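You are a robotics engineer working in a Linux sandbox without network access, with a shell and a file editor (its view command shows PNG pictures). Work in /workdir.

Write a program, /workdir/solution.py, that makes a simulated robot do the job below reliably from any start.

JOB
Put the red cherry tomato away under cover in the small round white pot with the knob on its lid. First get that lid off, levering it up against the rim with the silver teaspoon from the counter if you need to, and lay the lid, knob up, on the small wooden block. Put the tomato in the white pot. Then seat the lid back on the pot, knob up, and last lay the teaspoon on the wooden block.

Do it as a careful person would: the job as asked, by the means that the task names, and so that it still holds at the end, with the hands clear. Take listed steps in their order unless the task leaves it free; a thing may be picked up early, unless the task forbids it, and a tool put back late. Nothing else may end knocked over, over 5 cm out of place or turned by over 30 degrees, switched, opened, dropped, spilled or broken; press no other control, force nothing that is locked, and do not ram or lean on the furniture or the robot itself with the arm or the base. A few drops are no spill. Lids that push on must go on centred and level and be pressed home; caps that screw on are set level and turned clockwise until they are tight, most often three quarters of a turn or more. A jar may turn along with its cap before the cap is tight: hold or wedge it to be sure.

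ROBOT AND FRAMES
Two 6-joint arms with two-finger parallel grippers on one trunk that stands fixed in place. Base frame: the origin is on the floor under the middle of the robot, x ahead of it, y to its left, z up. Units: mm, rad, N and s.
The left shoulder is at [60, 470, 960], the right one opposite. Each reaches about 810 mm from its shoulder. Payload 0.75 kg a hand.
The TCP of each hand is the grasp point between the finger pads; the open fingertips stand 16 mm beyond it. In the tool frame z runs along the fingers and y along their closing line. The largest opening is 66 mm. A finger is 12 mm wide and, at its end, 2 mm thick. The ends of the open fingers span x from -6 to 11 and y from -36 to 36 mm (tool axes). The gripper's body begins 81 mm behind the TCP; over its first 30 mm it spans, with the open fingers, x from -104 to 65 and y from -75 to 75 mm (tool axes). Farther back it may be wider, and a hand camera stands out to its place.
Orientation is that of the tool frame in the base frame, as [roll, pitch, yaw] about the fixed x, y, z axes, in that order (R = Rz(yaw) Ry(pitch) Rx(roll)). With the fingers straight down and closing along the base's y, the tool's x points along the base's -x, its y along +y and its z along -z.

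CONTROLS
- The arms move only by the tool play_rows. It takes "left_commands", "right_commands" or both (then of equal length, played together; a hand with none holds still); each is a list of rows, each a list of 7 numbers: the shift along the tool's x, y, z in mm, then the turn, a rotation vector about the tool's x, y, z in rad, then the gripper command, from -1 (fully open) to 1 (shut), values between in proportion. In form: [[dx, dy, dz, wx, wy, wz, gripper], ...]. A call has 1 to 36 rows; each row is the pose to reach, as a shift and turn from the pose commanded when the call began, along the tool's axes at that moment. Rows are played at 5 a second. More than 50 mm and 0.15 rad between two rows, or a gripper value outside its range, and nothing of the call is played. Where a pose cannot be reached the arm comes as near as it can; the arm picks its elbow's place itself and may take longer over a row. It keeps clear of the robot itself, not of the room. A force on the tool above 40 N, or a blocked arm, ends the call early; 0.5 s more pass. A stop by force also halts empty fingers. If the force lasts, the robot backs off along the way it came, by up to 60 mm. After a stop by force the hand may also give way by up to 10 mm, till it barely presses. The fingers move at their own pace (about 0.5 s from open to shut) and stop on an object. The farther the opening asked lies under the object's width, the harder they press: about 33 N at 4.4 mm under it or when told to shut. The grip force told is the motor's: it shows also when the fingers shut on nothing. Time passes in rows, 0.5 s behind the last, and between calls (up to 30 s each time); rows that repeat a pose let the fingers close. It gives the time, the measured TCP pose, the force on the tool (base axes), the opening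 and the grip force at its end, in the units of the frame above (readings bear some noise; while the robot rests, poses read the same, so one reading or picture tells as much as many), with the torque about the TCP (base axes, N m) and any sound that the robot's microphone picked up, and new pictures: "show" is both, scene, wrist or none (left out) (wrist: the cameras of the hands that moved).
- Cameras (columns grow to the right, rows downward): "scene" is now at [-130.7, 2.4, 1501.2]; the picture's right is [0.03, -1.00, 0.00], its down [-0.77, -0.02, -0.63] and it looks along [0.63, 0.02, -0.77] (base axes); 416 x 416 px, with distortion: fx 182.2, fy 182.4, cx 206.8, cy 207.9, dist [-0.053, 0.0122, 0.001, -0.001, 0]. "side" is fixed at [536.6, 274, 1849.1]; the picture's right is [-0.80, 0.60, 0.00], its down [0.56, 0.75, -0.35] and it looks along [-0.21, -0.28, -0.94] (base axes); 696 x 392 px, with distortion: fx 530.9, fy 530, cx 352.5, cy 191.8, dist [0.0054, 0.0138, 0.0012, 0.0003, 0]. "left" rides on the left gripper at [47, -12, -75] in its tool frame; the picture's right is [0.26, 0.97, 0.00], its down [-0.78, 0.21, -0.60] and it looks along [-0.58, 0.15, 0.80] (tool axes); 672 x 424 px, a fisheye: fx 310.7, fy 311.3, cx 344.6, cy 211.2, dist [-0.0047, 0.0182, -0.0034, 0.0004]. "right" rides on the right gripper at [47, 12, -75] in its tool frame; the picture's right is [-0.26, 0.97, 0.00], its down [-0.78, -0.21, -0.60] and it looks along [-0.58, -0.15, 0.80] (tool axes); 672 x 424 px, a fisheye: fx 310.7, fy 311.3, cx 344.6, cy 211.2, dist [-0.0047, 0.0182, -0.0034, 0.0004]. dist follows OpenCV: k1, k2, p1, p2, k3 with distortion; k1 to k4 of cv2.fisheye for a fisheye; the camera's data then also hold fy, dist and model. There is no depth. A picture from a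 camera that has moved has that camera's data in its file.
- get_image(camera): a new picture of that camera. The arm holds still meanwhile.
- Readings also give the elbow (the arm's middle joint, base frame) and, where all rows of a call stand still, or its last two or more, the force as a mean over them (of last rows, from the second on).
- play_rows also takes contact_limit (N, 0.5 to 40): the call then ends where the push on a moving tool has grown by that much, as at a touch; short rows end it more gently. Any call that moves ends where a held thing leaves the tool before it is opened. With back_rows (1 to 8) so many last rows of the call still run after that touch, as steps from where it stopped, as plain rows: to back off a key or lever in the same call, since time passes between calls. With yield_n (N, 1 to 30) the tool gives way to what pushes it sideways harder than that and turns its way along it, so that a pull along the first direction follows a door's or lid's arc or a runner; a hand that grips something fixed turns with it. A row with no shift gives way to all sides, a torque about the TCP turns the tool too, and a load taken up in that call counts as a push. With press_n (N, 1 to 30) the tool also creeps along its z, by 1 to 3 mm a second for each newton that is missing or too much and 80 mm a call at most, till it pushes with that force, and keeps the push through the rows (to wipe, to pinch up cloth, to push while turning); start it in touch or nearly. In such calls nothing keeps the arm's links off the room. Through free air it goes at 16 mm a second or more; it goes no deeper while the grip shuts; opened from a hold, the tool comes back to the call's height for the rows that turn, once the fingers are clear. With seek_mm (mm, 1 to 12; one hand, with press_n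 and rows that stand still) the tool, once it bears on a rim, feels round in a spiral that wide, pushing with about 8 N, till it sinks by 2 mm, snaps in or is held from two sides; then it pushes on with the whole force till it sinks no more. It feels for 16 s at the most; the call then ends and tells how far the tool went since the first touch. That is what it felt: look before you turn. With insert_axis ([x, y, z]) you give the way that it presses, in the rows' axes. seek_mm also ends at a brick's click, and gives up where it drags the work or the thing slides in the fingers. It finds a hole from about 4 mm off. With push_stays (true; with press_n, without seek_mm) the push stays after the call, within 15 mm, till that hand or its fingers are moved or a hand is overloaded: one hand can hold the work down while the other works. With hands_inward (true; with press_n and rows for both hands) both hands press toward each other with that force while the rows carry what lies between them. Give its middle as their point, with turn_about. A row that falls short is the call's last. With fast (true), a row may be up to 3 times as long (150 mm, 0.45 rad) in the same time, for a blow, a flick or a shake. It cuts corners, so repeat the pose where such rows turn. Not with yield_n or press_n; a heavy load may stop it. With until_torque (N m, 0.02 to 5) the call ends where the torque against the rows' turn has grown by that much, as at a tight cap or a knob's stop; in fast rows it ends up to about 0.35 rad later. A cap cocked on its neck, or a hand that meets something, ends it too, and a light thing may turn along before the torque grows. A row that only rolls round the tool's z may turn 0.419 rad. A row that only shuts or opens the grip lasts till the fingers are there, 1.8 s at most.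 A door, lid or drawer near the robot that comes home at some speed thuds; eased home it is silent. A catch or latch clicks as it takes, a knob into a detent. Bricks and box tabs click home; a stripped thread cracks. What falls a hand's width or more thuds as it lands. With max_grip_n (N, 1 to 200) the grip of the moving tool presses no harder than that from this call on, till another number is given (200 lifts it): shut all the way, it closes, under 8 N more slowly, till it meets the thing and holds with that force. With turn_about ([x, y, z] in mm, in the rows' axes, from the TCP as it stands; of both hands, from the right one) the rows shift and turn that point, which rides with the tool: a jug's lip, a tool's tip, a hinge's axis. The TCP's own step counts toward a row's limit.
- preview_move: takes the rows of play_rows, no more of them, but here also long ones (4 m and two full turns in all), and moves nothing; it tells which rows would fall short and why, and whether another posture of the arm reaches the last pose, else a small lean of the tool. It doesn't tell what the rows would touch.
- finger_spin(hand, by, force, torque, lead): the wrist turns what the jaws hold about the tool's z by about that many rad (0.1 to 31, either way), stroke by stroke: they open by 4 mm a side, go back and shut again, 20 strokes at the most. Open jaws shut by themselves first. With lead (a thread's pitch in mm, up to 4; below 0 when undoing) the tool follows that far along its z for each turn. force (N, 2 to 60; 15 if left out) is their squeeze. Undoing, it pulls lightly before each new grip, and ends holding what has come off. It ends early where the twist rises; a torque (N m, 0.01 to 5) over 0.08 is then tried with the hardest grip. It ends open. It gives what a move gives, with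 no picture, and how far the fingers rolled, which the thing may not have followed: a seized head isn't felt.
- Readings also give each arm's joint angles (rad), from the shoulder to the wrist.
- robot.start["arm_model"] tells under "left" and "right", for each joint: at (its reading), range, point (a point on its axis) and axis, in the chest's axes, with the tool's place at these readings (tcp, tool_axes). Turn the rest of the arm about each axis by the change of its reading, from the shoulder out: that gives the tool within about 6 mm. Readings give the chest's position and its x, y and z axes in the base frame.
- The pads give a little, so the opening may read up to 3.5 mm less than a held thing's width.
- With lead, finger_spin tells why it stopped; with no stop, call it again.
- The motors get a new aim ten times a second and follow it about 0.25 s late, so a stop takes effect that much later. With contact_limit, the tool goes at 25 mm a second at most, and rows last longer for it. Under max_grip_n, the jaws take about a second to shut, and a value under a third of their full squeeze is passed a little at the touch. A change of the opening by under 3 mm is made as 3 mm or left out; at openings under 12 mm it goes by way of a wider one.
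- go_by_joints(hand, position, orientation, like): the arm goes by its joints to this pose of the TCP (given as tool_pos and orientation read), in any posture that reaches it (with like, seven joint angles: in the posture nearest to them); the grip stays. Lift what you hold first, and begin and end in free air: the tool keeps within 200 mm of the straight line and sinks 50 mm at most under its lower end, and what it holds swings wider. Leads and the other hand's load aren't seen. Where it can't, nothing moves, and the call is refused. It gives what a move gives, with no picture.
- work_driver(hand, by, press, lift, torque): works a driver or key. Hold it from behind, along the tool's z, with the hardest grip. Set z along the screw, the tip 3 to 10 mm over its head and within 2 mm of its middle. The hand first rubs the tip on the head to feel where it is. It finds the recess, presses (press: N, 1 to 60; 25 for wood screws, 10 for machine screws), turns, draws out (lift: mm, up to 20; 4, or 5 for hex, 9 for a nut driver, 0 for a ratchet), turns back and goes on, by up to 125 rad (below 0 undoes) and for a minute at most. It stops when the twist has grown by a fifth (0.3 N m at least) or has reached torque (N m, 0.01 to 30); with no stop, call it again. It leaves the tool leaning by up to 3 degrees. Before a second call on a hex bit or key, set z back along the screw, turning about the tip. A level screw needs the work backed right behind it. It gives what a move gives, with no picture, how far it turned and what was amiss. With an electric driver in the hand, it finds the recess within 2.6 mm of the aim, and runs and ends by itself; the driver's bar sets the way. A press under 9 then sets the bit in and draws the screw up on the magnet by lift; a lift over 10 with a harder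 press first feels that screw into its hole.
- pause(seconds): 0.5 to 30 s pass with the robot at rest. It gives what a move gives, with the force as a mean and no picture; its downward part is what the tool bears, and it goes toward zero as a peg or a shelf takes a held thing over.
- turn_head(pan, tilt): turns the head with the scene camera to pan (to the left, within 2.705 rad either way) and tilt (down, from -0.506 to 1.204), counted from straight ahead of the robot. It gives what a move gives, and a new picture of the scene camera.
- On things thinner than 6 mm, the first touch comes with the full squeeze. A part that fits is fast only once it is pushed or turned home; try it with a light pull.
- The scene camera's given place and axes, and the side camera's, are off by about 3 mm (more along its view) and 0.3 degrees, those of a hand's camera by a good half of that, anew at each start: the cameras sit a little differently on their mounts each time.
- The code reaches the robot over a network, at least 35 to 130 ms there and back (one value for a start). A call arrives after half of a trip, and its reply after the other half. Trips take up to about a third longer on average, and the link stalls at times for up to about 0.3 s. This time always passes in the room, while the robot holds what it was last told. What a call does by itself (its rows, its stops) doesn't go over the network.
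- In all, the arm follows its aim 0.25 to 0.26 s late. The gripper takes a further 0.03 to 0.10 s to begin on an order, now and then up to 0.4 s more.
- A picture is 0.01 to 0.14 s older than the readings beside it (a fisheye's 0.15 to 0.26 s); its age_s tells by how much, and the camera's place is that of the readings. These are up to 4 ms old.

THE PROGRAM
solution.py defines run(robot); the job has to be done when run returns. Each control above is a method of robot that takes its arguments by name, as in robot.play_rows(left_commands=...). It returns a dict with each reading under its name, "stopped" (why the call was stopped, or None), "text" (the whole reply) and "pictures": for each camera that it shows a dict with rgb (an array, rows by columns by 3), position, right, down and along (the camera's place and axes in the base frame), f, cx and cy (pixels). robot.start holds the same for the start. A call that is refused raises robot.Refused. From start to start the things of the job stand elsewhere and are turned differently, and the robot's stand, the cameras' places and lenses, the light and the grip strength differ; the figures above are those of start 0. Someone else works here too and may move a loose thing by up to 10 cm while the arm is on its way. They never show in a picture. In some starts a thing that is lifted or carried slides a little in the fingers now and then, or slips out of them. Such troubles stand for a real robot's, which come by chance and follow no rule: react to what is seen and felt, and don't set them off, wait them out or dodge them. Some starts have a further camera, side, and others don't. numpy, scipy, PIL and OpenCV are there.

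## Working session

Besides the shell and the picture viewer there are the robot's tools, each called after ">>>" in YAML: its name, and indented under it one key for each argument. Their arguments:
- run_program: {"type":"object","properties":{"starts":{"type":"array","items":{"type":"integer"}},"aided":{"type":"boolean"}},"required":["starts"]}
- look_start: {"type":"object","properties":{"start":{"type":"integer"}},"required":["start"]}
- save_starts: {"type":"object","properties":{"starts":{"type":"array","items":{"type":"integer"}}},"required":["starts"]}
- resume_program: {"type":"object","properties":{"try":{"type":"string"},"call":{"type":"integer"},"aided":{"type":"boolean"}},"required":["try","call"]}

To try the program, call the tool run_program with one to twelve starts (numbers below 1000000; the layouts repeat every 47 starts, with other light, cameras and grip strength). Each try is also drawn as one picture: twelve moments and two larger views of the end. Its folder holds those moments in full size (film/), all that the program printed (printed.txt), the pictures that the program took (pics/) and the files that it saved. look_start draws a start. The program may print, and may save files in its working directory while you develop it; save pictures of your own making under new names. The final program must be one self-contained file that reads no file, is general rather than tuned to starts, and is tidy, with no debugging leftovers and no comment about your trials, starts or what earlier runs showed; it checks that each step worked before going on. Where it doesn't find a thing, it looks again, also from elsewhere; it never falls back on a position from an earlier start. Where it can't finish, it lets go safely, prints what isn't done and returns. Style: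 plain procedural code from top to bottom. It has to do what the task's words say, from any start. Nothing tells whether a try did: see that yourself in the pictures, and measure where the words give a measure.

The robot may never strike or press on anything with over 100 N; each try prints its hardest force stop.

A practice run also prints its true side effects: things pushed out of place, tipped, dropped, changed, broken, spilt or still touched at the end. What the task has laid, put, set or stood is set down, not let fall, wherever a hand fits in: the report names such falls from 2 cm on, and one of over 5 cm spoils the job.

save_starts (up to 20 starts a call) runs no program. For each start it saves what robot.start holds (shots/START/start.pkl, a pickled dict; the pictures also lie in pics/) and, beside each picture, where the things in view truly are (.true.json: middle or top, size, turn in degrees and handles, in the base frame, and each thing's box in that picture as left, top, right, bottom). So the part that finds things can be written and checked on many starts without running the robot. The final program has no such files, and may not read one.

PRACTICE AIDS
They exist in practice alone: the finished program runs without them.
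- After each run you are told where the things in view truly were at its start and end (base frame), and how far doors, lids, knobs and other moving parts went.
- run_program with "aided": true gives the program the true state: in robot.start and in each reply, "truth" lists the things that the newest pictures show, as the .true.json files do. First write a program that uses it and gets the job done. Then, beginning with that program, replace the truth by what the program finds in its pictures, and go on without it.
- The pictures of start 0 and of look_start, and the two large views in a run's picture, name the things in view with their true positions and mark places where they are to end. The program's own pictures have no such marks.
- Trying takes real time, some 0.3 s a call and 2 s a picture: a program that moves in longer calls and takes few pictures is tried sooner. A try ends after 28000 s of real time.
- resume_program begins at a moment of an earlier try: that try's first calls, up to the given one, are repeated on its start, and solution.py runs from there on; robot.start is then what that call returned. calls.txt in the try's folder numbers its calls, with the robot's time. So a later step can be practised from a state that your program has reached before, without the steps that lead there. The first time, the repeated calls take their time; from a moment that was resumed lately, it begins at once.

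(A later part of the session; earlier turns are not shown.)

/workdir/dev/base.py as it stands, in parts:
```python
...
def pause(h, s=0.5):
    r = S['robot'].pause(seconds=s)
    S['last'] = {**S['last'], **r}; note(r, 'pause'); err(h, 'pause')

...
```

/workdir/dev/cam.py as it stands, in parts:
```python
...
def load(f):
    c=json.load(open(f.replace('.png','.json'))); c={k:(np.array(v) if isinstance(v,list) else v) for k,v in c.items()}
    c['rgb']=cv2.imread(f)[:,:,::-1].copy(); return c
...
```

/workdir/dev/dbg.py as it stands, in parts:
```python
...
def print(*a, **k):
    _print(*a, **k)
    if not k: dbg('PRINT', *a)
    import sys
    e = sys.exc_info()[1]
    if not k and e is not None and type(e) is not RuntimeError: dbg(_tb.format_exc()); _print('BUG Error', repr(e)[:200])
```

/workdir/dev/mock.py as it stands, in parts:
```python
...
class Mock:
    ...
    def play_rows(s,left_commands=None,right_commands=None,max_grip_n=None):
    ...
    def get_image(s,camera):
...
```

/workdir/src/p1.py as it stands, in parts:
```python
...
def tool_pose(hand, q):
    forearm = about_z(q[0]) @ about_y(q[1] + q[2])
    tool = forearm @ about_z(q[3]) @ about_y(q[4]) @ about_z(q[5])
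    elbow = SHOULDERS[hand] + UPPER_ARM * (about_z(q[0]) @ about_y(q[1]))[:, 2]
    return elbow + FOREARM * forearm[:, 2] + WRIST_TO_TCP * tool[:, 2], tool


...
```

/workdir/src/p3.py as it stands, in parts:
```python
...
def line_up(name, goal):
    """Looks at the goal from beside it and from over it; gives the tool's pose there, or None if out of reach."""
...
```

```bash
cd /workdir; sed -n 330,620p src/p3.py; cat dev/dbg.py
```

```text
def stopover(name, goal):
    """The tool's pose that rests the held thing on a free spot from where a new hold reaches the goal."""
    hand, rated = nearer_hand(goal), []
    for cost, pose, tool in sorted(resting_places(), key=lambda o: o[0] + length(o[1][0] - SHOULDERS[hand]) / 150):
        rated.append((cost + choose_hold(name, pose, goal, [hand])[0], tool))
        if sum(total < HOPELESS for total, _ in rated) == 15:
            break
    return min(rated, key=lambda option: option[0])[1]


# ---------------------------------------------------------------- picking up and putting down

def approach(name, goal):
    """Brings an open hand close to the thing, looking on the way; gives the hand and its pose for the grip."""
    for _ in range(5):
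        cost, hand, hold = choose_hold(name, pose_of(name), goal)
        if cost == np.inf:
            raise RuntimeError(f"no hand can reach the {name}")
        STATE["trying"] = (name, hand, hold[1])
        park(other_than(hand))
        set_fingers(hand, GRIPS[name]["gap"])
        travel(hand, backed_off(hand, hold_pose(name, hand, hold)))
        if look(hand, name) < 25:
            travel(hand, shifted(hold_pose(name, hand, hold), [0, 0, -35]))
            if look(hand, name) < 8:
                return hand, hold_pose(name, hand, hold)
    raise RuntimeError(f"the {name} does not stay in its place")


def backed_off(hand, pose):
    """A free pose behind this one, from which the hand's camera shows what lay between the fingers."""
    poses = [within_reach(hand, raised(shifted(pose, [37, 0, -100]), height)) for height in range(0, 101, 20)]
    return next((pose for pose in poses if room_at(hand, pose) > 20), poses[-1])


def squared_up(pose, grasp):
    """The spoon's pose once the closing pads have turned it parallel to themselves."""
    pad = shifted(grasp, pad_point("spoon"))[0]
    twist = about_z((heading(grasp[1][:, 1]) - heading(pose[1][:, 0])) % np.pi - np.pi / 2)
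    return pad + twist @ (pose[0] - pad), twist @ pose[1]


def pick_up(name, goal):
    grip, (hand, grasp) = GRIPS[name], approach(name, goal)
    pose = frame_of(name, pose_of(name), hand)
    if name == "spoon":
        touch_down(hand, grasp, 4)
        pose = squared_up(pose, grasp)
    else:
        settle(hand, grasp, 2.5)
    set_fingers(hand, 0, grip["force"])
    STATE["poses"].pop(name, None)
    STATE["covered"] &= name != "lid"
    if not grip["widths"][0] < opening(hand) < grip["widths"][1]:
        raise RuntimeError(f"the fingers have missed the {name}")
    back = inverse(true_pose(hand))
    centring = compose(back, shifted(grasp, pad_point(name)))[0] * [0, 1, 0]
    origin, rotation = compose(back, pose)
    STATE.update(held=name, holder=hand, in_hand=(origin - centring, rotation), trying=None)
    go(hand, raised(true_pose(hand), 25))
    check_hold(take_view(hand))


def over(pose):
    """Where the hand waits just before it brings its load to the pose."""
    return raised(shifted(pose, [0, 0, -35]) if STATE["held"] == "tomato" else pose, 22)


def line_up(name, goal):
    """Looks at the goal from beside it and from over it; gives the tool's pose there, or None if out of reach."""
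    hand = STATE["holder"]

    def target():
        cost, pose = easiest(hand, goal_poses(name, goal, hand, STATE["in_hand"]), name, (goal,))
        return pose if cost < np.inf else None

    for _ in range(5):
        if target() is None:
            return None
        (position, rotation), here = over(target()), true_pose(hand)[0]
        offsets = lattice((-130, -100, -70, 0, 70), (-125, -70, -35, 0, 35, 70, 125), (0, 15, 40))
        spots = position + offsets @ about_z(heading(-rotation[:, 0])).T
        # The load stays low, on a short way, and well back from the counter's edge.
        detours = (length(spots - here) + length(spots - position) + 3 * offsets[:, 2]
                   + 8 * np.maximum(0, STATE["front"] + 95 - spots[:, 0]))
        options = [(detour / 600, (position, rotation)) for detour, position in zip(detours, spots)]
        travel(hand, viewpoint(hand, points_of(goal), 0.8 if (name, goal) == ("lid", "pot") else 0.4, options))
        if look(hand, goal) < 30 and target() is not None:
            travel(hand, over(target()))
            if look(hand, goal) < 8:
                return target()
    raise RuntimeError(f"the {goal} does not stay in its place")


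def let_go(hand, name):
    """Opens the fingers and draws the hand back to where its camera shows the thing."""
    set_fingers(hand, GRIPS[name]["gap"])
    STATE["held"] = None
    start = true_pose(hand)
    go(hand, shifted(start, [0, 0, -25]))
    travel(hand, backed_off(hand, start))


def set_down(pose, floor):
    """Rests the held thing on the floor, lets go of it and looks at it."""
    name, hand = STATE["held"], STATE["holder"]
    touch_down(hand, pose, 4)
    stands_at(name, pose_of(name), floor)
    if floor > COUNTER:
        may_have_shifted("block")
    let_go(hand, name)
    look(hand, name)


def put_aside(pose=None):
    """Rests the held thing on the counter, at the nearest free spot unless the tool's pose is given."""
    hand = STATE["holder"]
    if pose is None:
        pose = min(resting_places(), key=lambda option: option[0] + length(option[2][0] - true_pose(hand)[0]) / 100)[2]
    travel(hand, raised(pose, 22))
    set_down(pose, COUNTER)


def bring(name, goal):
    """Takes the thing over its goal, changing holds on the counter if need be; gives the tool's pose at the goal."""
    for _ in range(4):
        for thing in ("pot", goal, name):
            find(thing)
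        if not STATE["held"]:
            pick_up(name, goal)
        pose = line_up(name, goal)
        if pose is not None:
            return pose
        put_aside(stopover(name, goal))
    raise RuntimeError(f"no hand can bring the {name} to the {goal}")


def may_have_shifted(name):
    stands_at(name, pose_of(name), COUNTER, doubt=6)


# ---------------------------------------------------------------- the steps of the job

def take_stock(_):
    """Finds the things on the counter, and the counter's front edge."""
    for hand in HANDS:
        park(hand)
    view = take_view("scene")
    survey(view, ["pot", "block", "tomato", "spoon", "crock"])
    for name in ("pot", "block", "tomato", "spoon"):
        find(name)
    STATE["front"] = front_edge(view)


def lay_on_block(name):
    set_down(bring(name, "block"), COUNTER + BLOCK_HEIGHT)
    origin = pose_of(name)[0]
    if origin[2] < COUNTER + 20 or not over_block(origin, 25):
        raise RuntimeError(f"the {name} does not lie well on the block")


def put_in_pot(name):
    may_have_shifted("pot")
    if name not in STATE["poses"] and not STATE["held"] and tomato_in_pot():
        return
    pose = bring(name, "pot")
    hand, way_out = STATE["holder"], over(pose)
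    go(hand, pose)
    set_fingers(hand, opening(hand) + 7)
    STATE["held"] = None
    go(hand, way_out)
    may_have_shifted("pot")
    if not tomato_in_pot():
        raise RuntimeError("the tomato is not to be seen in the pot")


def lid_from_seat():
    return pose_of("lid")[0] - pose_of("pot")[0] - LID_SEAT * UP


def look_under_lid():
    """Measures the held lid, and the flanks of the pot that show beside it, in one close picture."""
    view = take_view(STATE["holder"])
    check_hold(view)
    fitted = fit(view, "pot", pose_of("pot"), np.diag([4, 4, 1, 0.006, 0.006, 0.5]) ** 2, least_share=0.06)
    stands_at("pot", fitted["pose"] if fitted and fitted["quality"] > 0.45 else pose_of("pot"), COUNTER, doubt=6)


def lower_lid():
    """Lowers the lid level over the pot's mouth, step by step; true if it has gone in."""
    hand, aim = STATE["holder"], pose_of("pot")[0] + LID_SEAT * UP
    level = about_z(heading(pose_of("lid")[1][:, 0]))
    for height in (18, 14, 10, 6, 1, -6):
        go(hand, compose((aim + height * UP, level), inverse(STATE["in_hand"])))
        if height < 2 and lid_from_seat()[2] > 5.5:
            return False
        aim = aim - 0.6 * lid_from_seat() * [1, 1, 0]
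    look_under_lid()
    return abs(lid_from_seat()[2]) < 2.5


def lid_is_cocked(hand):
    """True if a look from aside shows the lid leaning on the pot's rim."""
    knob = raised(pose_of("lid"), GRIPS["lid"]["height"])[0]
    travel(hand, backed_off(hand, (knob, pointing(outward(hand, knob), 0.75))))
    look(hand, "pot")
    view, seat = take_view(hand), pose_of("lid")
    STATE["covered"] = False
    fitted = fit(view, "lid", seat, np.diag([2, 2, 4, 0.08, 0.08, 0.5]) ** 2, least_share=0.06)
    STATE["covered"] = True
    return bool(fitted) and tilt(fitted["pose"][1]) > 0.06


def seat_on_pot(name):
    bring(name, "pot")
    hand = STATE["holder"]
    for _ in range(4):
        look_under_lid()
        if lower_lid():
            break
        go(hand, raised(true_pose(hand), 18))
    else:
        raise RuntimeError("the lid has not gone into the pot's mouth")
    STATE["covered"] = True
    let_go(hand, name)
    if lid_is_cocked(hand):
        raise RuntimeError("the lid is not level on the pot")


def recover():
    """Lifts the hands off whatever they touch, and notes a thing that is no longer held."""
    name = STATE["held"]
    if name and opening(STATE["holder"]) < GRIPS[name]["widths"][0]:
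        STATE["held"] = None
    for hand in HANDS:
        STATE["covariance"][slot(hand), slot(hand)] += np.diag(0.2 * OFFSET_SPREAD) ** 2
        if true_pose(hand)[0][2] < 1120:
            if not STATE["held"] and STATE["grips"][hand] == 1:
                set_fingers(hand, opening(hand) + 20)
            go(hand, raised(true_pose(hand), 35))
        anchor(hand, *tool_pose(hand, read_joints(hand)))
    STATE["upset"] = False


def withdraw(_):
    if STATE["held"]:
        put_aside()
    for hand in HANDS:
        park(hand)


STEPS = [(take_stock, None, "finding the things"),
         (lay_on_block, "lid", "laying the lid on the block"),
         (put_in_pot, "tomato", "putting the tomato in the pot"),
         (seat_on_pot, "lid", "seating the lid on the pot"),
         (lay_on_block, "spoon", "laying the teaspoon on the block")]


def attempt(step, name, words):
    """Tries a step until it has worked, or has failed too often."""
    for _ in range(6):
        try:
            if STATE["upset"]:
                recover()
            step(name)
            return True
        except Exception as trouble:
            if STATE["trying"]:
                STATE["failed"].append(STATE["trying"])
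            STATE.update(upset=True, trying=None)
            print(f"{words}: {trouble}")
    return False


def run(robot):
    begin(robot)
    steps = list(STEPS)
    while steps and attempt(*steps[0]):
        steps.pop(0)
    attempt(withdraw, None, "taking the hands away")
    for _, _, words in steps:
        print("not done:", words)


# ======================================================== development logging
import pickle as _pickle, copy as _copy, time as _time, traceback as _tb
np.set_printoptions(suppress=True, linewidth=220)
_NM = {'pot': 'sugar bowl', 'block': 'spoon rest block', 'tomato': 'cherry tomato', 'spoon': 'teaspoon', 'crock': 'salt crock', 'lid': 'sugar bowl lid'}
_D = {'views': [], 'truth': {}, 'calls': 0, 'moves': []}
_F = open('dbg.txt', 'w')
def dbg(*a):
    print(f"[{_D['calls']:3d}]", *a, file=_F, flush=True)

class _Robot:
    def __init__(self, robot):
        self._r = robot; self.start = robot.start; self.Refused = robot.Refused; self._t(robot.start)
    def _t(self, r):
        for x in r.get('truth') or []: _D['truth'][x['name']] = x
    def __getattr__(self, n):
        f = getattr(self._r, n)
        def g(**kw):
            r = f(**kw); _D['calls'] += 1; self._t(r)
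            if r.get('stopped'): dbg('   STOPPED', r['stopped'], '|', r['text'][:300].replace('\n', ' '))
            for k in r:
                if 'sound' in k and r[k]: dbg('   SOUND', r[k])
            return r
        return g

def _wrap(name, before=None, after=None):
    f = globals()[name]
    def g(*a, **k):
        if before: before(*a, **k)
        r = f(*a, **k)
        if after: after(r, *a, **k)
        return r
    globals()[name] = g

def _snap():
    return _copy.deepcopy({k: ({a: b for a, b in v.items() if a not in ('pictures', 'truth', 'arm_model')} if k == 'readings' else v) for k, v in STATE.items() if k != 'robot'})

def _tv(view, camera):
    view['id'] = len(_D['views'])
    pic = {k: view[k] for k in ('position', 'right', 'down', 'along', 'f', 'fy', 'cx', 'cy', 'dist', 'model')}
    _D['views'].append({'camera': camera, 'pic': pic, 'png': cv2.imencode('.png', np.asarray(view['rgb']))[1], 'state': _snap(), 'truth': _copy.deepcopy(_D['truth']), 'fits': [], 'call': _D['calls']})
    dbg(f"VIEW {view['id']} {camera}", *( [true_pose(camera)[0].round(1), f"lean {180-np.degrees(tilt(true_pose(camera)[1])):.0f}"] if camera in HANDS else []))
_wrap('take_view', after=_tv)

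def _terr(name, pose):
    t = _D['truth'].get(_NM[name])
    if not t: return ''
    c = pose[0] + pose[1] @ [0, 0, t['size'][2] / 2 if name != 'spoon' else 3.5]
    o = f"err {(c - t['centre']).round(1)}" + (f" tt{t['tilt']}" if t.get('tilt') else '')
    if name in HALF_TURNS: o += f" {(np.degrees(heading(pose[1][:,0]))-t['yaw']+90*HALF_TURNS[name])%(180*HALF_TURNS[name])-90*HALF_TURNS[name]:.0f}deg"
    return o

def _draw(view, name, pose, ok):
    if 'id' in view:
        _D['views'][view['id']]['fits'].append((name, project(view, outline(shape(name), pose, view['eye'], 90)[0]), ok))

def _learn(r, view, name, fitted):
    _draw(view, name, STATE['poses'][name] if r else fitted['pose'], r)
    dbg(f"   {name:6s} q{fitted['quality']:.2f} s{fitted['share']:.2f} at {STATE['poses'][name][0].round(1)}", _terr(name, STATE['poses'][name]), '' if r else 'REJECTED')
_wrap('learn', after=_learn)

def _fit(r, *a, **k):
    _D['fit'] = r
_wrap('fit', after=_fit)

def _hold(r, view):
    n = STATE['held']; f = _D['fit']; _draw(view, n, pose_of(n), True)
    g = compose(STATE['in_hand'], (GRIPS[n]['height'] * UP, np.eye(3)))[0]
    dbg(f"   HOLD {n}", f and f"q{f['quality']:.2f} s{f['share']:.2f}", 'grip pt', g.round(1), 'up', STATE['in_hand'][1][:, 2].round(3), f"tilt {np.degrees(tilt(pose_of(n)[1])):.1f}", 'at', pose_of(n)[0].round(1), _terr(n, pose_of(n)), 'w', opening(STATE['holder']))
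_wrap('check_hold', after=_hold)

def _follow(r, hand, path, step):
    p = tool_pose(hand, path[-1])[0]; R = STATE['readings']
    e = (true_joints(hand) - path[-1]) * 1000
    dbg(f"  move {hand} n{len(path)} to {p.round(1)} e {(true_pose(hand)[0]-p).round(1)} dq {e.round().astype(int)} s {STATE['senses'][hand].astype(int)} F {np.round(R[hand+'_ft_force'])}")
    _D['moves'].append((hand, read_joints(hand), STATE['aims'][hand].copy(), STATE['senses'][hand].copy(), path[-1] - STATE['offsets'][hand][:6], len(path), True, STATE['held']))
_wrap('follow', after=_follow)
_wrap('set_fingers', after=lambda r, hand, gap, force=25: dbg(f"  fingers {hand} {gap:.0f} -> {opening(hand)} f {STATE['readings'][hand+'_grip_force']}"))
_wrap('tomato_in_pot', after=lambda r: dbg('IN POT', r))
_wrap('stopover', after=lambda r, *a: dbg('STOPOVER', r[0].round()))
def _choose(r, name, pose, goal, hands=None):
    if hands or r[1] is None: return
    t = compose(frame_of(name, pose, r[1]), r[2])
    dbg('CHOOSE', name, goal, f"{r[0]:.2f}", r[1], f"lean {180-np.degrees(tilt(r[2][1])):.0f} world {180-np.degrees(tilt(t[1])):.0f} pad", shifted(r[2], pad_point(name))[0].round(), 'q', joints_for(r[1], *t).round(2))
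_wrap('choose_hold', after=_choose)
_wrap('spot_fallen', after=lambda r, v, name, c: dbg('FALLEN', name, f"{r[0]:.2f}", r[1] and (r[1][0].round(), round(np.degrees(tilt(r[1][1]))), _terr(name, r[1]), _D['truth'][_NM[name]].get('tilt'))))
for _n in ('pick_up', 'line_up', 'set_down', 'put_aside', 'views_around', 'recover', 'feel_around', 'touch_down', 'seat_on_pot', 'put_in_pot'):
    if _n in globals(): _wrap(_n, before=lambda *a, _n=_n: dbg(_n.upper(), *[x for x in a if isinstance(x, (str, list))][:2]))

_run = run
def run(robot):
    t0 = _time.process_time()
    try:
        _run(_Robot(robot))
    except Exception:
        dbg(_tb.format_exc()); print(_tb.format_exc()[-600:])
    finally:
        dbg('END', STATE['readings'].get('clock'), 'cpu', round(_time.process_time() - t0), {h: (STATE['offsets'][h] * ([1000] * 6 + [1] * 3)).round() for h in HANDS})
        _D.pop('fit', None)
        _pickle.dump(_D, open('log.pkl', 'wb'))

_print = print
def print(*a, **k):
    _print(*a, **k)
    if not k: dbg('PRINT', *a)
    import sys
    e = sys.exc_info()[1]
    if not k and e is not None and type(e) is not RuntimeError: dbg(_tb.format_exc()); _print('BUG Error', repr(e)[:200])
```

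```bash
cd /workdir; ls runs/018_start141 runs/019_start141; sed -n 25,45p runs/018_start141/calls.txt | cut -c1-200; grep -n "" runs/018_start141/dbg.txt | sed -n 50,110p | cut -c1-200
```

```text
runs/018_start141:
calls.txt
dbg.txt
film
film.png
log.pkl
pics
printed.txt
solution.py

runs/019_start141:
calls.txt
film
film.png
pics
printed.txt
solution.py
25 53.9 s play_rows
26 58.5 s play_rows
27 58.6 s get_image
28 60.9 s play_rows
29 61.0 s get_image
30 63.3 s play_rows
31 67.1 s play_rows
32 69.5 s play_rows
33 69.5 s get_image
34 69.7 s get_image
35 73.3 s play_rows
36 77.7 s play_rows
37 78.5 s go_by_joints
38 80.5 s play_rows
39 83.4 s play_rows
40 84.3 s go_by_joints
41 90.1 s play_rows
42 90.9 s go_by_joints
43 91.0 s get_image
44 97.2 s play_rows
45 97.3 s get_image
50:[ 23]   move left n11 to [ 290.   451.2 1155. ] e [-0.9  0.9  0.5] dq [ 2 -7  4  2 -4  0] s [ 1  1 -1  1  1  1] F [-11.  -1. -13.]
51:[ 25]   fingers right 52 -> 52.0 f 0.0
52:[ 26]   move right n15 to [ 454.3 -246.8  996.2] e [-1.  -1.   0.7] dq [ 0 -4  1 -3  6  5] s [ 1  1  1  1 -1 -1] F [-2. -1.  4.]
53:[ 27] VIEW 8 right [ 453.3 -247.8  996.9] lean 35
54:[ 27]    tomato q0.76 s1.00 at [ 524.2 -207.8  915. ] err [-7.8 -1.7 -0.5] 
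55:[ 27]    spoon  q0.91 s0.66 at [399.2 -40.8 914.9] err [-0.8  0.1  0.4] 0deg 
56:[ 27]    pot    q0.84 s0.34 at [488.5  28.9 915. ] err [-1.5 -0.1  0.5] 
57:[ 28]   move right n3 to [ 507.6 -215.7  964.3] e [-0.   0.2  0.9] dq [ 2 -1 -2 -7  2  3] s [ 1  1 -1 -1 -1  1] F [-12.  -8.  -3.]
58:[ 29] VIEW 9 right [ 507.6 -215.5  965.1] lean 35
59:[ 29]    tomato q0.75 s1.00 at [ 525.4 -205.   915.1] err [-6.6  1.  -0.4] 
60:[ 29]    pot    q0.68 s0.23 at [488.2  27.6 914.9] err [-1.8 -1.4  0.4] 
61:[ 30]   move right n6 to [ 523.3 -206.1  935.6] e [-0.7 -0.8  0.6] dq [ 0 -3  1 -4  5  2] s [ 1  1 -1 -1 -1  1] F [-13.  -7.  -1.]
62:[ 31]   fingers right 0 -> 27.6 f 3.8
63:[ 32]   move right n5 to [ 524.3 -205.4  961.6] e [-0.4 -0.6 -1.4] dq [ 0  1  2 -3  1  3] s [ 1 -1 -1 -1  1  1] F [-0.  0. -8.]
64:[ 33] VIEW 10 right [ 523.9 -206.   960.2] lean 35
65:[ 33]    HOLD tomato q0.82 s0.57 grip pt [5.1 0.8 6.8] up [-0.576 -0.001 -0.818] tilt 0.2 at [ 523.2 -205.5  938.1] err [-7.7  0.6 -1.4] tt1 w 27.6
66:[ 33] LINE_UP tomato pot
67:[ 34] VIEW 11 right [ 523.9 -206.   960.2] lean 35
68:[ 36] INDUCED DROP tomato 59 [ 524. -206.  960.]
69:[ 36] PRINT putting the tomato in the pot: the right arm was stopped: induced drop
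70:[ 36] RECOVER
71:[ 38]   fingers right 20 -> 20.0 f 0.1
72:[ 39]   move right n6 to [ 489.2  -22.9 1056.8] e [0.1 0.1 9.3] dq [  0 -12  -1   0  -8   3] s [ 1 -1 -1  1  1 -1] F [-2. -2. -9.]
73:[ 41]   move right n20 to [ 290.  -451.2 1155. ] e [0.3 1.5 0.8] dq [ 4 -1 -2  3 -2  1] s [-1 -1 -1  1  1 -1] F [ 1.  1. -8.]
74:[ 43] VIEW 12 left [ 286.8  443.9 1153.6] lean 4
75:[ 44]   move left n20 to [ 540.    41.6 1081. ] e [-0.3  0.4 -2.2] dq [ 1  0  6 -4  0  5] s [-1  1 -1 -1  1 -1] F [-22.  22. -11.]
76:[ 45] VIEW 13 left [ 539.7   42.1 1078.8] lean 40
77:[ 45]    pot    q0.99 s0.83 at [542.8  -7.3 915. ] err [-3.2 -1.3  0.5] 
78:[ 46]   move left n20 to [ 290.   451.2 1155. ] e [ 0.9 -1.4 -0.5] dq [-3  2  0 -3 -3 -4] s [ 1 -1  1 -1  1  1] F [13. -3.  9.]
79:[ 48] VIEW 14 right [ 296.  -445.6 1149.8] lean 2
80:[ 49]   move right n21 to [ 585.   -32.  1085.6] e [-1.5 -1.  -4. ] dq [ 1 -4 14 -3  3  0] s [ 1  1 -1  1  1  1] F [-21. -19.  -8.]
81:[ 50] VIEW 15 right [ 583.4  -33.  1081.7] lean 49
82:[ 50]    pot    q1.00 s0.99 at [545.8  -3.8 914.9] err [-0.2  2.1  0.4] 
83:[ 51] VIEW 16 right [ 584.   -37.  1086.8] lean 49
84:[ 51] IN POT False
85:[ 51] VIEWS_AROUND
86:[ 52]   move right n21 to [ 290.  -451.2 1155. ] e [-0.  -0.3  0.1] dq [-3 -1  1  3 -1 -1] s [-1 -1  1 -1  1 -1] F [11.  2.  9.]
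87:[ 54] VIEW 17 scene
88:[ 54]    pot    q1.00 s1.00 at [546.5  -3.5 914.9] err [0.5 2.5 0.4] 
89:[ 54]    spoon  q0.85 s1.00 at [399.6 -40.2 914.9] err [-0.4  0.7  0.4] 0deg 
90:[ 54]    lid    q1.00 s1.00 at [440.2 205.  955.1] err [-0.8  1.   0.1] 
91:[ 54]    block  q0.99 s0.89 at [440.3 205.  914.9] err [-0.7  1.  -0.1] 1deg 
92:[ 54]    tomato q1.00 s1.00 at [ 526.3 -101.3  915. ] err [ 5.3  1.7 -0.5] tt95 
93:[ 54] PICK_UP tomato pot
94:[ 54] CHOOSE tomato pot 1.35 right lean 25 world 25 pad [ 0.  0. 14.] q [ 0.73  0.8   0.95 -0.2   0.99  0.48]
95:[ 55]   fingers right 52 -> 52.0 f 0.0
96:[ 56]   move right n16 to [ 453.3 -125.5 1010.8] e [ 0.2 -0.1  0.9] dq [-1  2 -8  2  9 -3] s [ 1  1 -1 -1 -1 -1] F [-11. -12.  -4.]
97:[ 57] VIEW 18 right [ 453.5 -125.6 1011.7] lean 25
98:[ 57]    tomato q0.92 s1.00 at [519.  -98.9 915. ] err [-1.9  4.1 -0.5] tt95 
99:[ 58]   move right n3 to [ 504.  -104.1  967.6] e [-0.2  0.4 -0.8] dq [-1  2 -2  4  1 -1] s [-1  1 -1  1 -1 -1] F [-14. -12.  -3.]
100:[ 59] VIEW 19 right [ 503.8 -103.7  966.8] lean 25
101:[ 59]    tomato q0.89 s1.00 at [ 517.4 -101.2  915.1] err [-3.6  1.8 -0.4] tt95 
102:[ 59]    pot    q0.80 s0.23 at [546.9  -3.3 914.7] err [0.9 2.6 0.2] 
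103:[ 60]   move right n6 to [518.7 -99.9 936.1] e [-0.3 -0.3  0. ] dq [ 0 -3  6  1 -5  0] s [-1  1 -1  1 -1 -1] F [-11.  -9.   1.]
104:[ 61]   fingers right 0 -> 29.1 f 2.8
105:[ 62]   move right n5 to [519.4 -99.7 959.5] e [-0.  -1.5 -1.5] dq [-2 -2  7  0 -3  2] s [-1 -1 -1  1  1 -1] F [-0. -0. -9.]
106:[ 63] VIEW 20 right [ 519.4 -101.3  958. ] lean 25
107:[ 63]    HOLD tomato q0.91 s0.61 grip pt [4.3 0.2 4.2] up [-0.424 -0.001 -0.906] tilt 0.1 at [ 517.3 -101.8  938.8] err [-3.7  2.2  0.3] tt95 w 29.1
108:[ 63] LINE_UP tomato pot
109:[ 64] VIEW 21 right [ 519.4 -101.3  958. ] lean 25
110:[ 65]   move right n10 to [ 536.9  -12.9 1023.4] e [-0.5 -0.4 -2.1] dq [-1  0  4  6  0 -2] s [ 1  1  1  1 -1 -1] F [1. 1. 5.]
```

```bash
cd /workdir; cat dev/drop2.py; cat runs/018_start145/printed.txt | cut -c1-200 | head -30;  cat runs/018_start153/printed.txt | cut -c1-200 | head -30
```

```text
# ======================================================== development: let the tomato and the spoon go once on their way
_G = {'left': {'tomato': 1, 'spoon': 1}, 'from': None, 'name': None}
_getattr = _Robot.__getattr__
def _getattr2(self, n):
    f = _getattr(self, n)
    if n != 'play_rows': return f
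    def g(**kw):
        hand = 'left' if 'left_commands' in kw else 'right'; rows = kw[hand + '_commands']; name = STATE['held']
        if name != _G['name']: _G.update(name=name, at=None)
        if _G['left'].get(name) and 'block' in STATE['poses'] and 'pot' in STATE['poses']:
            goal = pose_of('pot' if name == 'tomato' else 'block')[0]
            if _G['at'] is None:
                rng = np.random.default_rng(int(pose_of('pot')[0].sum() * 1e4))
                _G['at'] = rng.uniform(25, length((goal - pose_of(name)[0])[:2]) - 10 if name == 'tomato' else 130)
            base = tool_pose(hand, STATE['aims'][hand] + STATE['offsets'][hand][:6])
            for k, row in enumerate(rows):
                if length((base[0] + base[1] @ row[:3] - goal)[:2]) < _G['at']:
                    _G['left'][name] -= 1
                    f(**{hand + '_commands': rows[:k + 1] + [rows[k][:6] + [-0.3]] * 3})
                    r = f(**{hand + '_commands': [[0, 0, 0, 0, 0, 0, 1]] * 8})
                    dbg('INDUCED DROP', name, round(_G['at']), true_pose(hand)[0].round())
                    return {**r, 'stopped': 'induced drop'}
        return f(**kw)
    return g
_Robot.__getattr__ = _getattr2
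_holds_of = holds_of
def holds_of(name, pose):
    H = _holds_of(name, pose)
    if name == 'spoon' and _G['left']['spoon']: return [(c, h) for c, h in H if abs(h[1][0, 1]) > 0.2]
    return H
putting the tomato in the pot: the right arm was stopped: induced drop
laying the teaspoon on the block: the left arm was stopped: induced drop
laying the teaspoon on the block: the fingers have missed the spoon
laying the teaspoon on the block: the spoon has slipped out of the fingers
laying the teaspoon on the block: the fingers have missed the spoon
laying the teaspoon on the block: the fingers have missed the spoon
laying the teaspoon on the block: the fingers have missed the spoon
not done: laying the teaspoon on the block
putting the tomato in the pot: the left arm was stopped: induced drop
laying the teaspoon on the block: the left arm was stopped: induced drop
laying the teaspoon on the block: no hand can reach the spoon
laying the teaspoon on the block: no hand can reach the spoon
laying the teaspoon on the block: no hand can reach the spoon
laying the teaspoon on the block: no hand can reach the spoon
laying the teaspoon on the block: no hand can reach the spoon
not done: laying the teaspoon on the block
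```

```bash
cd /workdir; ls runs/019_start141/film runs/018_start141/film; cat runs/019_start141/calls.txt | tail -5; cat runs/019_start141/printed.txt | head; cat solution.py
```

```text
runs/018_start141/film:
00_0s.png
01_22s.png
02_47s.png
03_67s.png
04_84s.png
05_111s.png
06_126s.png
07_162s.png
08_191s.png
09_227s.png
10_274s.png
11_309s.png

runs/019_start141/film:
00_0s.png
01_17s.png
02_22s.png
03_27s.png
04_35s.png
05_41s.png
06_52s.png
07_58s.png
08_67s.png
09_73s.png
10_73s.png
11_73s.png
32 69.5 s play_rows
33 69.5 s get_image
34 69.7 s get_image
35 73.3 s play_rows
36 73.3 s get_image
[('cherry tomat', [521.0, -103.0, 929.0]), ('sugar bowl', [546.0, -6.0, 947.0])] [490.3, -30.9, 1028.4]
def run(robot):
    r = robot.get_image(camera="scene")
    print([(t["name"][:12], t["centre"]) for t in r["truth"] if t["name"] in ("sugar bowl", "cherry tomato")], robot.start["right_tool_pos"])
```

View /workdir/runs/019_start141/film.png

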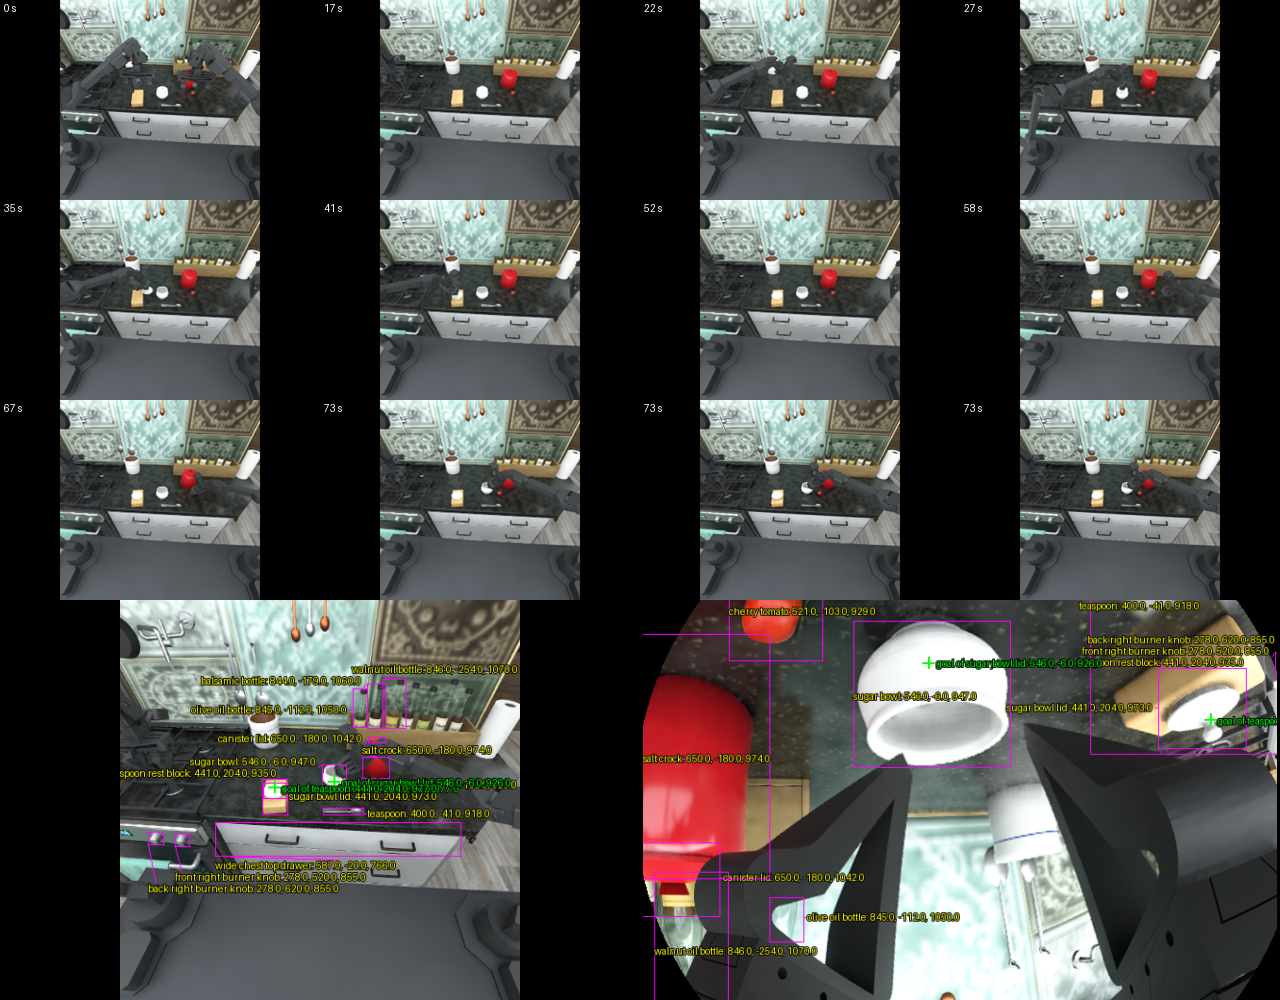

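```bash
cd /workdir; cat > solution.py <<'E'
import numpy as np
from scipy.spatial.transform import Rotation
def run(robot):
    r = robot.start
    for d in ([0,0,60],[0,0,60],[-10,50,0],[-10,50,0],[-10,50,0],[0,40,0],[0,0,-40]):
        R = Rotation.from_euler("xyz", r["right_orientation"]).as_matrix()
        v = R.T @ np.array(d, float)
        r = robot.play_rows(right_commands=[[*(v*k/3), 0,0,0, 1] for k in (1,2,3,3)])
        t = robot.get_image(camera="scene")["truth"]
        print(r["clock"], r["right_tool_pos"], [(x["name"][:12], x["centre"]) for x in t if x["name"] in ("sugar bowl", "cherry tomato")])
E
```

```text
(no output)
```

>>> resume_program:
  try: "018_start141"
  call: 34
  aided: true

```text
start 141: the program ran to its end; ended at 80 s after 14 calls; force stops 0; side effects: cherry tomato is still touched; picture: runs/020_start141/film.png
truly, at the start (base frame, mm): sugar bowl lid middle [490.0, 29.0, 991.0], turned -90.0 degrees; spoon rest block middle [441.0, 204.0, 935.0], turned 8.0 degrees; cherry tomato middle [532.0, -206.0, 929.0], turned 57.0 degrees; sugar bowl middle [490.0, 29.0, 947.0], turned -90.0 degrees; teaspoon middle [400.0, -41.0, 918.0], turned -90.0 degrees; canister lid middle [650.0, -180.0, 1042.0], turned -90.0 degrees; salt crock middle [650.0, -180.0, 974.0], turned -90.0 degrees
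truly, at the end (base frame, mm): sugar bowl lid middle [441.0, 204.0, 973.0], turned -81.0 degrees; spoon rest block middle [441.0, 204.0, 935.0], turned 8.0 degrees; cherry tomato middle [501.0, -13.0, 1031.0], turned 57.0 degrees; sugar bowl middle [490.0, 29.0, 947.0], turned -90.0 degrees; teaspoon middle [400.0, -41.0, 918.0], turned -90.0 degrees; canister lid middle [650.0, -180.0, 1042.0], turned -90.0 degrees; salt crock middle [650.0, -180.0, 974.0], turned -90.0 degrees; wide chest top drawer middle [587.0, -20.0, 766.0], slid to 0.0 (shut 0.0, open 418.0); front right burner knob middle [278.0, 520.0, 855.0], turned to 0.0 degrees (shut 0.0, open 180.0); back right burner knob middle [278.0, 620.0, 855.0], turned to 0.0 degrees (shut 0.0, open 180.0); olive oil bottle middle [845.0, -112.0, 1050.0], turned -101.0 degrees; balsamic bottle middle [844.0, -179.0, 1060.0], turned -103.0 degrees; walnut oil bottle middle [846.0, -254.0, 1070.0], turned -103.0 degrees
truly, parts that move: front right burner knob turns from 0 (shut) to 180 (open) degrees: 0 at the start, 0 to 0 on the way, 0 at the end; back right burner knob turns from 0 (shut) to 180 (open) degrees: 0 at the start, 0 to 0 on the way, 0 at the end; wide chest top drawer slides from 0 (shut) to 418 (open) mm: 0 at the start, 0 to 0 on the way, 0 at the end
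71.0 [522.7, -209.8, 1025.7] [('cherry tomat', [531.0, -206.0, 1013.0]), ('sugar bowl', [490.0, 29.0, 947.0])]
72.5 [522.9, -210.1, 1085.8] [('cherry tomat', [531.0, -205.0, 1073.0]), ('sugar bowl', [490.0, 29.0, 947.0])]
73.9 [508.5, -162.4, 1104.5] [('cherry tomat', [517.0, -158.0, 1092.0]), ('sugar bowl', [490.0, 29.0, 947.0])]
75.4 [499.9, -112.4, 1104.7] [('cherry tomat', [508.0, -108.0, 1091.0]), ('sugar bowl', [490.0, 29.0, 947.0])]
76.8 [489.4, -62.6, 1104.0] [('cherry tomat', [498.0, -58.0, 1091.0]), ('sugar bowl', [490.0, 29.0, 947.0])]
78.3 [489.9, -20.9, 1104.5] [('cherry tomat', [498.0, -16.0, 1091.0]), ('sugar bowl', [490.0, 29.0, 947.0])]
79.7 [492.6, -17.8, 1044.4] [('cherry tomat', [501.0, -13.0, 1031.0]), ('sugar bowl', [490.0, 29.0, 947.0])]
```

```bash
cd /workdir; cat > /tmp/rows.py <<'E'
import pickle, numpy as np
exec(open('/workdir/runs/018_start141/solution.py').read().split('# ======================================================== development')[0])
D = pickle.load(open('/workdir/runs/018_start141/log.pkl','rb'))
v = D['views'][11]
STATE.update(v['state'])
class R:
    def get_image(self, camera):
        p = dict(v['pic']); p['rgb'] = cv2.imdecode(v['png'], 1)
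        return {'pictures': {camera: p}}
    def play_rows(self, **kw):
        rows = kw['right_commands']
        base = tool_pose('right', STATE['aims']['right'] + STATE['offsets']['right'][:6])
        for r in rows: print((base[0] + base[1] @ r[:3]).round())
        pickle.dump(rows, open('/tmp/rows.pkl','wb'))
        print([[round(x,3) for x in r] for r in rows])
        raise SystemExit
STATE['robot'] = R()
line_up('tomato','pot')
E
python3 /tmp/rows.py
```

```text
[ 525. -205. 1007.]
[ 524. -206. 1028.]
[ 523. -207. 1049.]
[ 521. -183. 1032.]
[ 517. -160. 1032.]
[ 512. -137. 1033.]
[ 507. -115. 1033.]
[ 503.  -92. 1033.]
[ 497.  -70. 1033.]
[ 492.  -48. 1033.]
[ 488.  -25. 1034.]
[ 483.   -3. 1034.]
[ 482.    3. 1034.]
[ 481.    9. 1034.]
[ 480.   14. 1034.]
[ 478.   20. 1034.]
[ 478.   20. 1034.]
[ 478.   20. 1034.]
[[-10.483, -0.808, -16.675, 0.003, 0.004, 0.002, 1.0], [-22.26, -1.261, -34.156, 0.005, 0.004, 0.003, 1.0], [-34.019, -1.702, -51.628, 0.006, 0.004, 0.004, 1.0], [-32.547, 20.382, -31.578, -0.015, 0.019, -0.023, 1.0], [-38.472, 42.257, -27.393, -0.036, 0.006, -0.05, 1.0], [-44.39, 64.131, -23.228, -0.058, -0.007, -0.076, 1.0], [-50.3, 86.002, -19.08, -0.08, -0.019, -0.102, 1.0], [-56.2, 107.867, -14.949, -0.102, -0.032, -0.128, 1.0], [-60.923, 129.463, -10.765, -0.124, -0.038, -0.154, 1.0], [-66.67, 151.83, -6.726, -0.15, -0.05, -0.18, 1.0], [-72.53, 173.637, -2.634, -0.173, -0.062, -0.205, 1.0], [-78.377, 195.428, 1.444, -0.196, -0.074, -0.23, 1.0], [-79.986, 200.843, 2.505, -0.202, -0.077, -0.236, 1.0], [-81.495, 206.277, 3.537, -0.208, -0.08, -0.242, 1.0], [-82.902, 211.729, 4.538, -0.214, -0.083, -0.248, 1.0], [-84.208, 217.195, 5.509, -0.22, -0.086, -0.255, 1.0], [-84.208, 217.195, 5.509, -0.22, -0.086, -0.255, 1.0], [-84.208, 217.195, 5.509,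 -0.22, -0.086, -0.255, 1.0]]
```

```bash
cd /workdir; python3 - <<'E'
import pickle
rows = pickle.load(open('/tmp/rows.pkl','rb'))
open('solution.py','w').write(f'''rows = {rows!r}
def run(robot):
    r = robot.play_rows(right_commands=rows)
    for i in range(3):
        t = robot.get_image(camera="scene")["truth"]
        print(r["clock"], r["right_tool_pos"], [(x["name"][:12], x["centre"]) for x in t if x["name"] in ("sugar bowl", "cherry tomato")])
        r = robot.pause(seconds=1)
''')
E
```

```text
(no output)
```

>>> resume_program:
  try: "018_start141"
  call: 34
  aided: true

```text
start 141: the program ran to its end; ended at 79 s after 7 calls; force stops 0; side effects: cherry tomato is still touched; picture: runs/021_start141/film.png
truly, at the start (base frame, mm): sugar bowl lid middle [490.0, 29.0, 991.0], turned -90.0 degrees; spoon rest block middle [441.0, 204.0, 935.0], turned 8.0 degrees; cherry tomato middle [532.0, -206.0, 929.0], turned 57.0 degrees; sugar bowl middle [490.0, 29.0, 947.0], turned -90.0 degrees; teaspoon middle [400.0, -41.0, 918.0], turned -90.0 degrees; canister lid middle [650.0, -180.0, 1042.0], turned -90.0 degrees; salt crock middle [650.0, -180.0, 974.0], turned -90.0 degrees
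truly, at the end (base frame, mm): sugar bowl lid middle [441.0, 204.0, 973.0], turned -81.0 degrees; spoon rest block middle [441.0, 204.0, 935.0], turned 8.0 degrees; cherry tomato middle [490.0, 23.0, 1015.0], turned 76.0 degrees; sugar bowl middle [490.0, 29.0, 947.0], turned -90.0 degrees; teaspoon middle [400.0, -41.0, 918.0], turned -90.0 degrees; canister lid middle [650.0, -180.0, 1042.0], turned -90.0 degrees; salt crock middle [650.0, -180.0, 974.0], turned -90.0 degrees; wide chest top drawer middle [587.0, -20.0, 766.0], slid to 0.0 (shut 0.0, open 418.0); front right burner knob middle [278.0, 520.0, 855.0], turned to 0.0 degrees (shut 0.0, open 180.0); back right burner knob middle [278.0, 620.0, 855.0], turned to 0.0 degrees (shut 0.0, open 180.0); olive oil bottle middle [845.0, -112.0, 1050.0], turned -101.0 degrees; balsamic bottle middle [844.0, -179.0, 1060.0], turned -103.0 degrees
truly, parts that move: wide chest top drawer slides from 0 (shut) to 418 (open) mm: 0 at the start, 0 to 0 on the way, 0 at the end; front right burner knob turns from 0 (shut) to 180 (open) degrees: 0 at the start, 0 to 0 on the way, 0 at the end; back right burner knob turns from 0 (shut) to 180 (open) degrees: 0 at the start, 0 to 0 on the way, 0 at the end
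73.8 [482.0, 14.1, 1026.1] [('cherry tomat', [489.0, 22.0, 1014.0]), ('sugar bowl', [490.0, 29.0, 947.0])]
75.5 [482.1, 14.5, 1026.5] [('cherry tomat', [489.0, 22.0, 1014.0]), ('sugar bowl', [490.0, 29.0, 947.0])]
77.1 [482.3, 14.9, 1026.7] [('cherry tomat', [490.0, 22.0, 1015.0]), ('sugar bowl', [490.0, 29.0, 947.0])]
```

```bash
cd /workdir; python3 - <<'E'
import pickle
rows = pickle.load(open('/tmp/rows.pkl','rb'))
rows = [r[:6]+[-0.3] for r in rows]
open('solution.py','w').write(f'''rows = {rows!r}
def run(robot):
    robot.play_rows(right_commands=[[0,0,0,0,0,0,-0.3]]*4)
    r = robot.play_rows(right_commands=rows)
    for i in range(2):
        t = robot.get_image(camera="scene")["truth"]
        print(r["clock"], r["right_tool_pos"], [(x["name"][:12], x["centre"]) for x in t if x["name"] in ("sugar bowl", "cherry tomato")])
        r = robot.pause(seconds=1)
''')
E
```

```text
(no output)
```

>>> resume_program:
  try: "018_start141"
  call: 34
  aided: true

```text
start 141: the program ran to its end; ended at 79 s after 6 calls; force stops 0; side effects: none; picture: runs/022_start141/film.png
truly, at the start (base frame, mm): sugar bowl lid middle [490.0, 29.0, 991.0], turned -90.0 degrees; spoon rest block middle [441.0, 204.0, 935.0], turned 8.0 degrees; cherry tomato middle [532.0, -206.0, 929.0], turned 57.0 degrees; sugar bowl middle [490.0, 29.0, 947.0], turned -90.0 degrees; teaspoon middle [400.0, -41.0, 918.0], turned -90.0 degrees; canister lid middle [650.0, -180.0, 1042.0], turned -90.0 degrees; salt crock middle [650.0, -180.0, 974.0], turned -90.0 degrees
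truly, at the end (base frame, mm): sugar bowl lid middle [441.0, 204.0, 973.0], turned -81.0 degrees; spoon rest block middle [441.0, 204.0, 935.0], turned 8.0 degrees; cherry tomato middle [531.0, -206.0, 929.0], turned 57.0 degrees; sugar bowl middle [545.0, -7.0, 947.0], turned -90.0 degrees; teaspoon middle [400.0, -41.0, 918.0], turned -90.0 degrees; canister lid middle [650.0, -180.0, 1042.0], turned -90.0 degrees; salt crock middle [650.0, -180.0, 974.0], turned -90.0 degrees; wide chest top drawer middle [587.0, -20.0, 766.0], slid to 0.0 (shut 0.0, open 418.0); front right burner knob middle [278.0, 520.0, 855.0], turned to 0.0 degrees (shut 0.0, open 180.0); back right burner knob middle [278.0, 620.0, 855.0], turned to 0.0 degrees (shut 0.0, open 180.0); olive oil bottle middle [845.0, -112.0, 1050.0], turned -101.0 degrees; balsamic bottle middle [844.0, -179.0, 1060.0], turned -103.0 degrees
truly, parts that move: wide chest top drawer slides from 0 (shut) to 418 (open) mm: 0 at the start, 0 to 0 on the way, 0 at the end; front right burner knob turns from 0 (shut) to 180 (open) degrees: 0 at the start, 0 to 0 on the way, 0 at the end; back right burner knob turns from 0 (shut) to 180 (open) degrees: 0 at the start, 0 to 0 on the way, 0 at the end
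75.4 [482.2, 14.2, 1028.0] [('cherry tomat', [531.0, -206.0, 929.0]), ('sugar bowl', [545.0, -7.0, 947.0])]
77.1 [482.1, 14.4, 1028.1] [('cherry tomat', [531.0, -206.0, 929.0]), ('sugar bowl', [545.0, -7.0, 947.0])]
```

```bash
cd /workdir; cat > /tmp/ff.py <<'E'
import pickle, glob, re, numpy as np
out=[]
for d in sorted(glob.glob('/workdir/runs/01[1-8]_start*')):
    try:
        D = pickle.load(open(d+'/log.pkl','rb')); T=open(d+'/dbg.txt').read()
    except Exception as e: continue
    F = [np.array(m.split(), float) for m in re.findall(r'  move .* F \[(.*)\]', T)]
    if len(F)!=len(D['moves']): print('mismatch', d); continue
    for f,m in zip(F,D['moves']): out.append((*m[1], np.linalg.norm(f)))
    for l in T.split('\n'):
        if 'STOPPED' in l: print(d[-12:], l[:150])
out=np.array(out); np.save('/tmp/ff.npy', out)
for lo in np.arange(0.3,1.5,0.05):
    s=(out[:,2]>=lo)&(out[:,2]<lo+0.05)
    if s.any(): print(f"{lo:.2f} n{s.sum():4d}", np.percentile(out[s,6],[50,90,100]).round())
E
python3 /tmp/ff.py
```

```text
/011_start11 [ 55]    STOPPED stopped in row 8 (left hand): the held thing left the tool; the commanded pose is now the measured one | clock: 118.7 left_tool_pos: 
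/011_start15 [ 54]    STOPPED stopped in row 6 (left hand): the held thing left the tool; the commanded pose is now the measured one | clock: 109.9 left_tool_pos: 
/011_start47 [ 78]    STOPPED stopped in row 8 (left hand): the force on the tool passed its limit at 40 N (the readings are from after the stop); the commanded po
/011_start47 [ 83]    STOPPED stopped in row 3 (left hand): the force on the tool passed its limit at 40 N (the readings are from after the stop); the commanded po
018_start141 [133]    STOPPED stopped in row 9 (left hand): the force on the tool passed its limit at 40 N (the readings are from after the stop); the commanded po
018_start141 [138]    STOPPED stopped in row 3 (left hand): the force on the tool passed its limit at 40 N (the readings are from after the stop); the commanded po
018_start141 [147]    STOPPED stopped in row 7 (left hand): the force on the tool passed its limit at 40 N (the readings are from after the stop); the commanded po
018_start141 [152]    STOPPED stopped in row 3 (left hand): the force on the tool passed its limit at 40 N (the readings are from after the stop); the commanded po
018_start141 [157]    STOPPED stopped in row 3 (left hand): the force on the tool passed its limit at 40 N (the readings are from after the stop); the commanded po
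018_start143 [112]    STOPPED stopped in row 3 (left hand): the held thing left the tool; the commanded pose is now the measured one | clock: 217.0 left_tool_pos: 
018_start143 [162]    STOPPED stopped in row 7 (left hand): the held thing left the tool; the commanded pose is now the measured one | clock: 336.3 left_tool_pos: 
0.30 n   2 [10. 10. 10.]
0.35 n  18 [29. 34. 36.]
0.40 n  26 [31. 35. 37.]
0.45 n  32 [30. 34. 37.]
0.50 n  35 [28. 32. 36.]
0.55 n  52 [27. 33. 35.]
0.60 n  92 [27. 33. 36.]
0.65 n 194 [26. 32. 37.]
0.70 n 266 [26. 30. 34.]
0.75 n 262 [25. 30. 34.]
0.80 n 214 [24. 28. 32.]
0.85 n 171 [23. 27. 30.]
0.90 n 238 [21. 24. 30.]
0.95 n 108 [19. 25. 29.]
1.00 n 100 [18. 25. 27.]
1.05 n 101 [19. 24. 27.]
1.10 n  75 [16. 23. 27.]
1.15 n  49 [16. 22. 26.]
1.20 n  70 [15. 22. 24.]
1.25 n  54 [11. 22. 23.]
1.30 n  54 [15. 20. 23.]
1.35 n  59 [11. 18. 21.]
1.40 n 267 [10. 15. 22.]
1.45 n  48 [10. 17. 18.]
```

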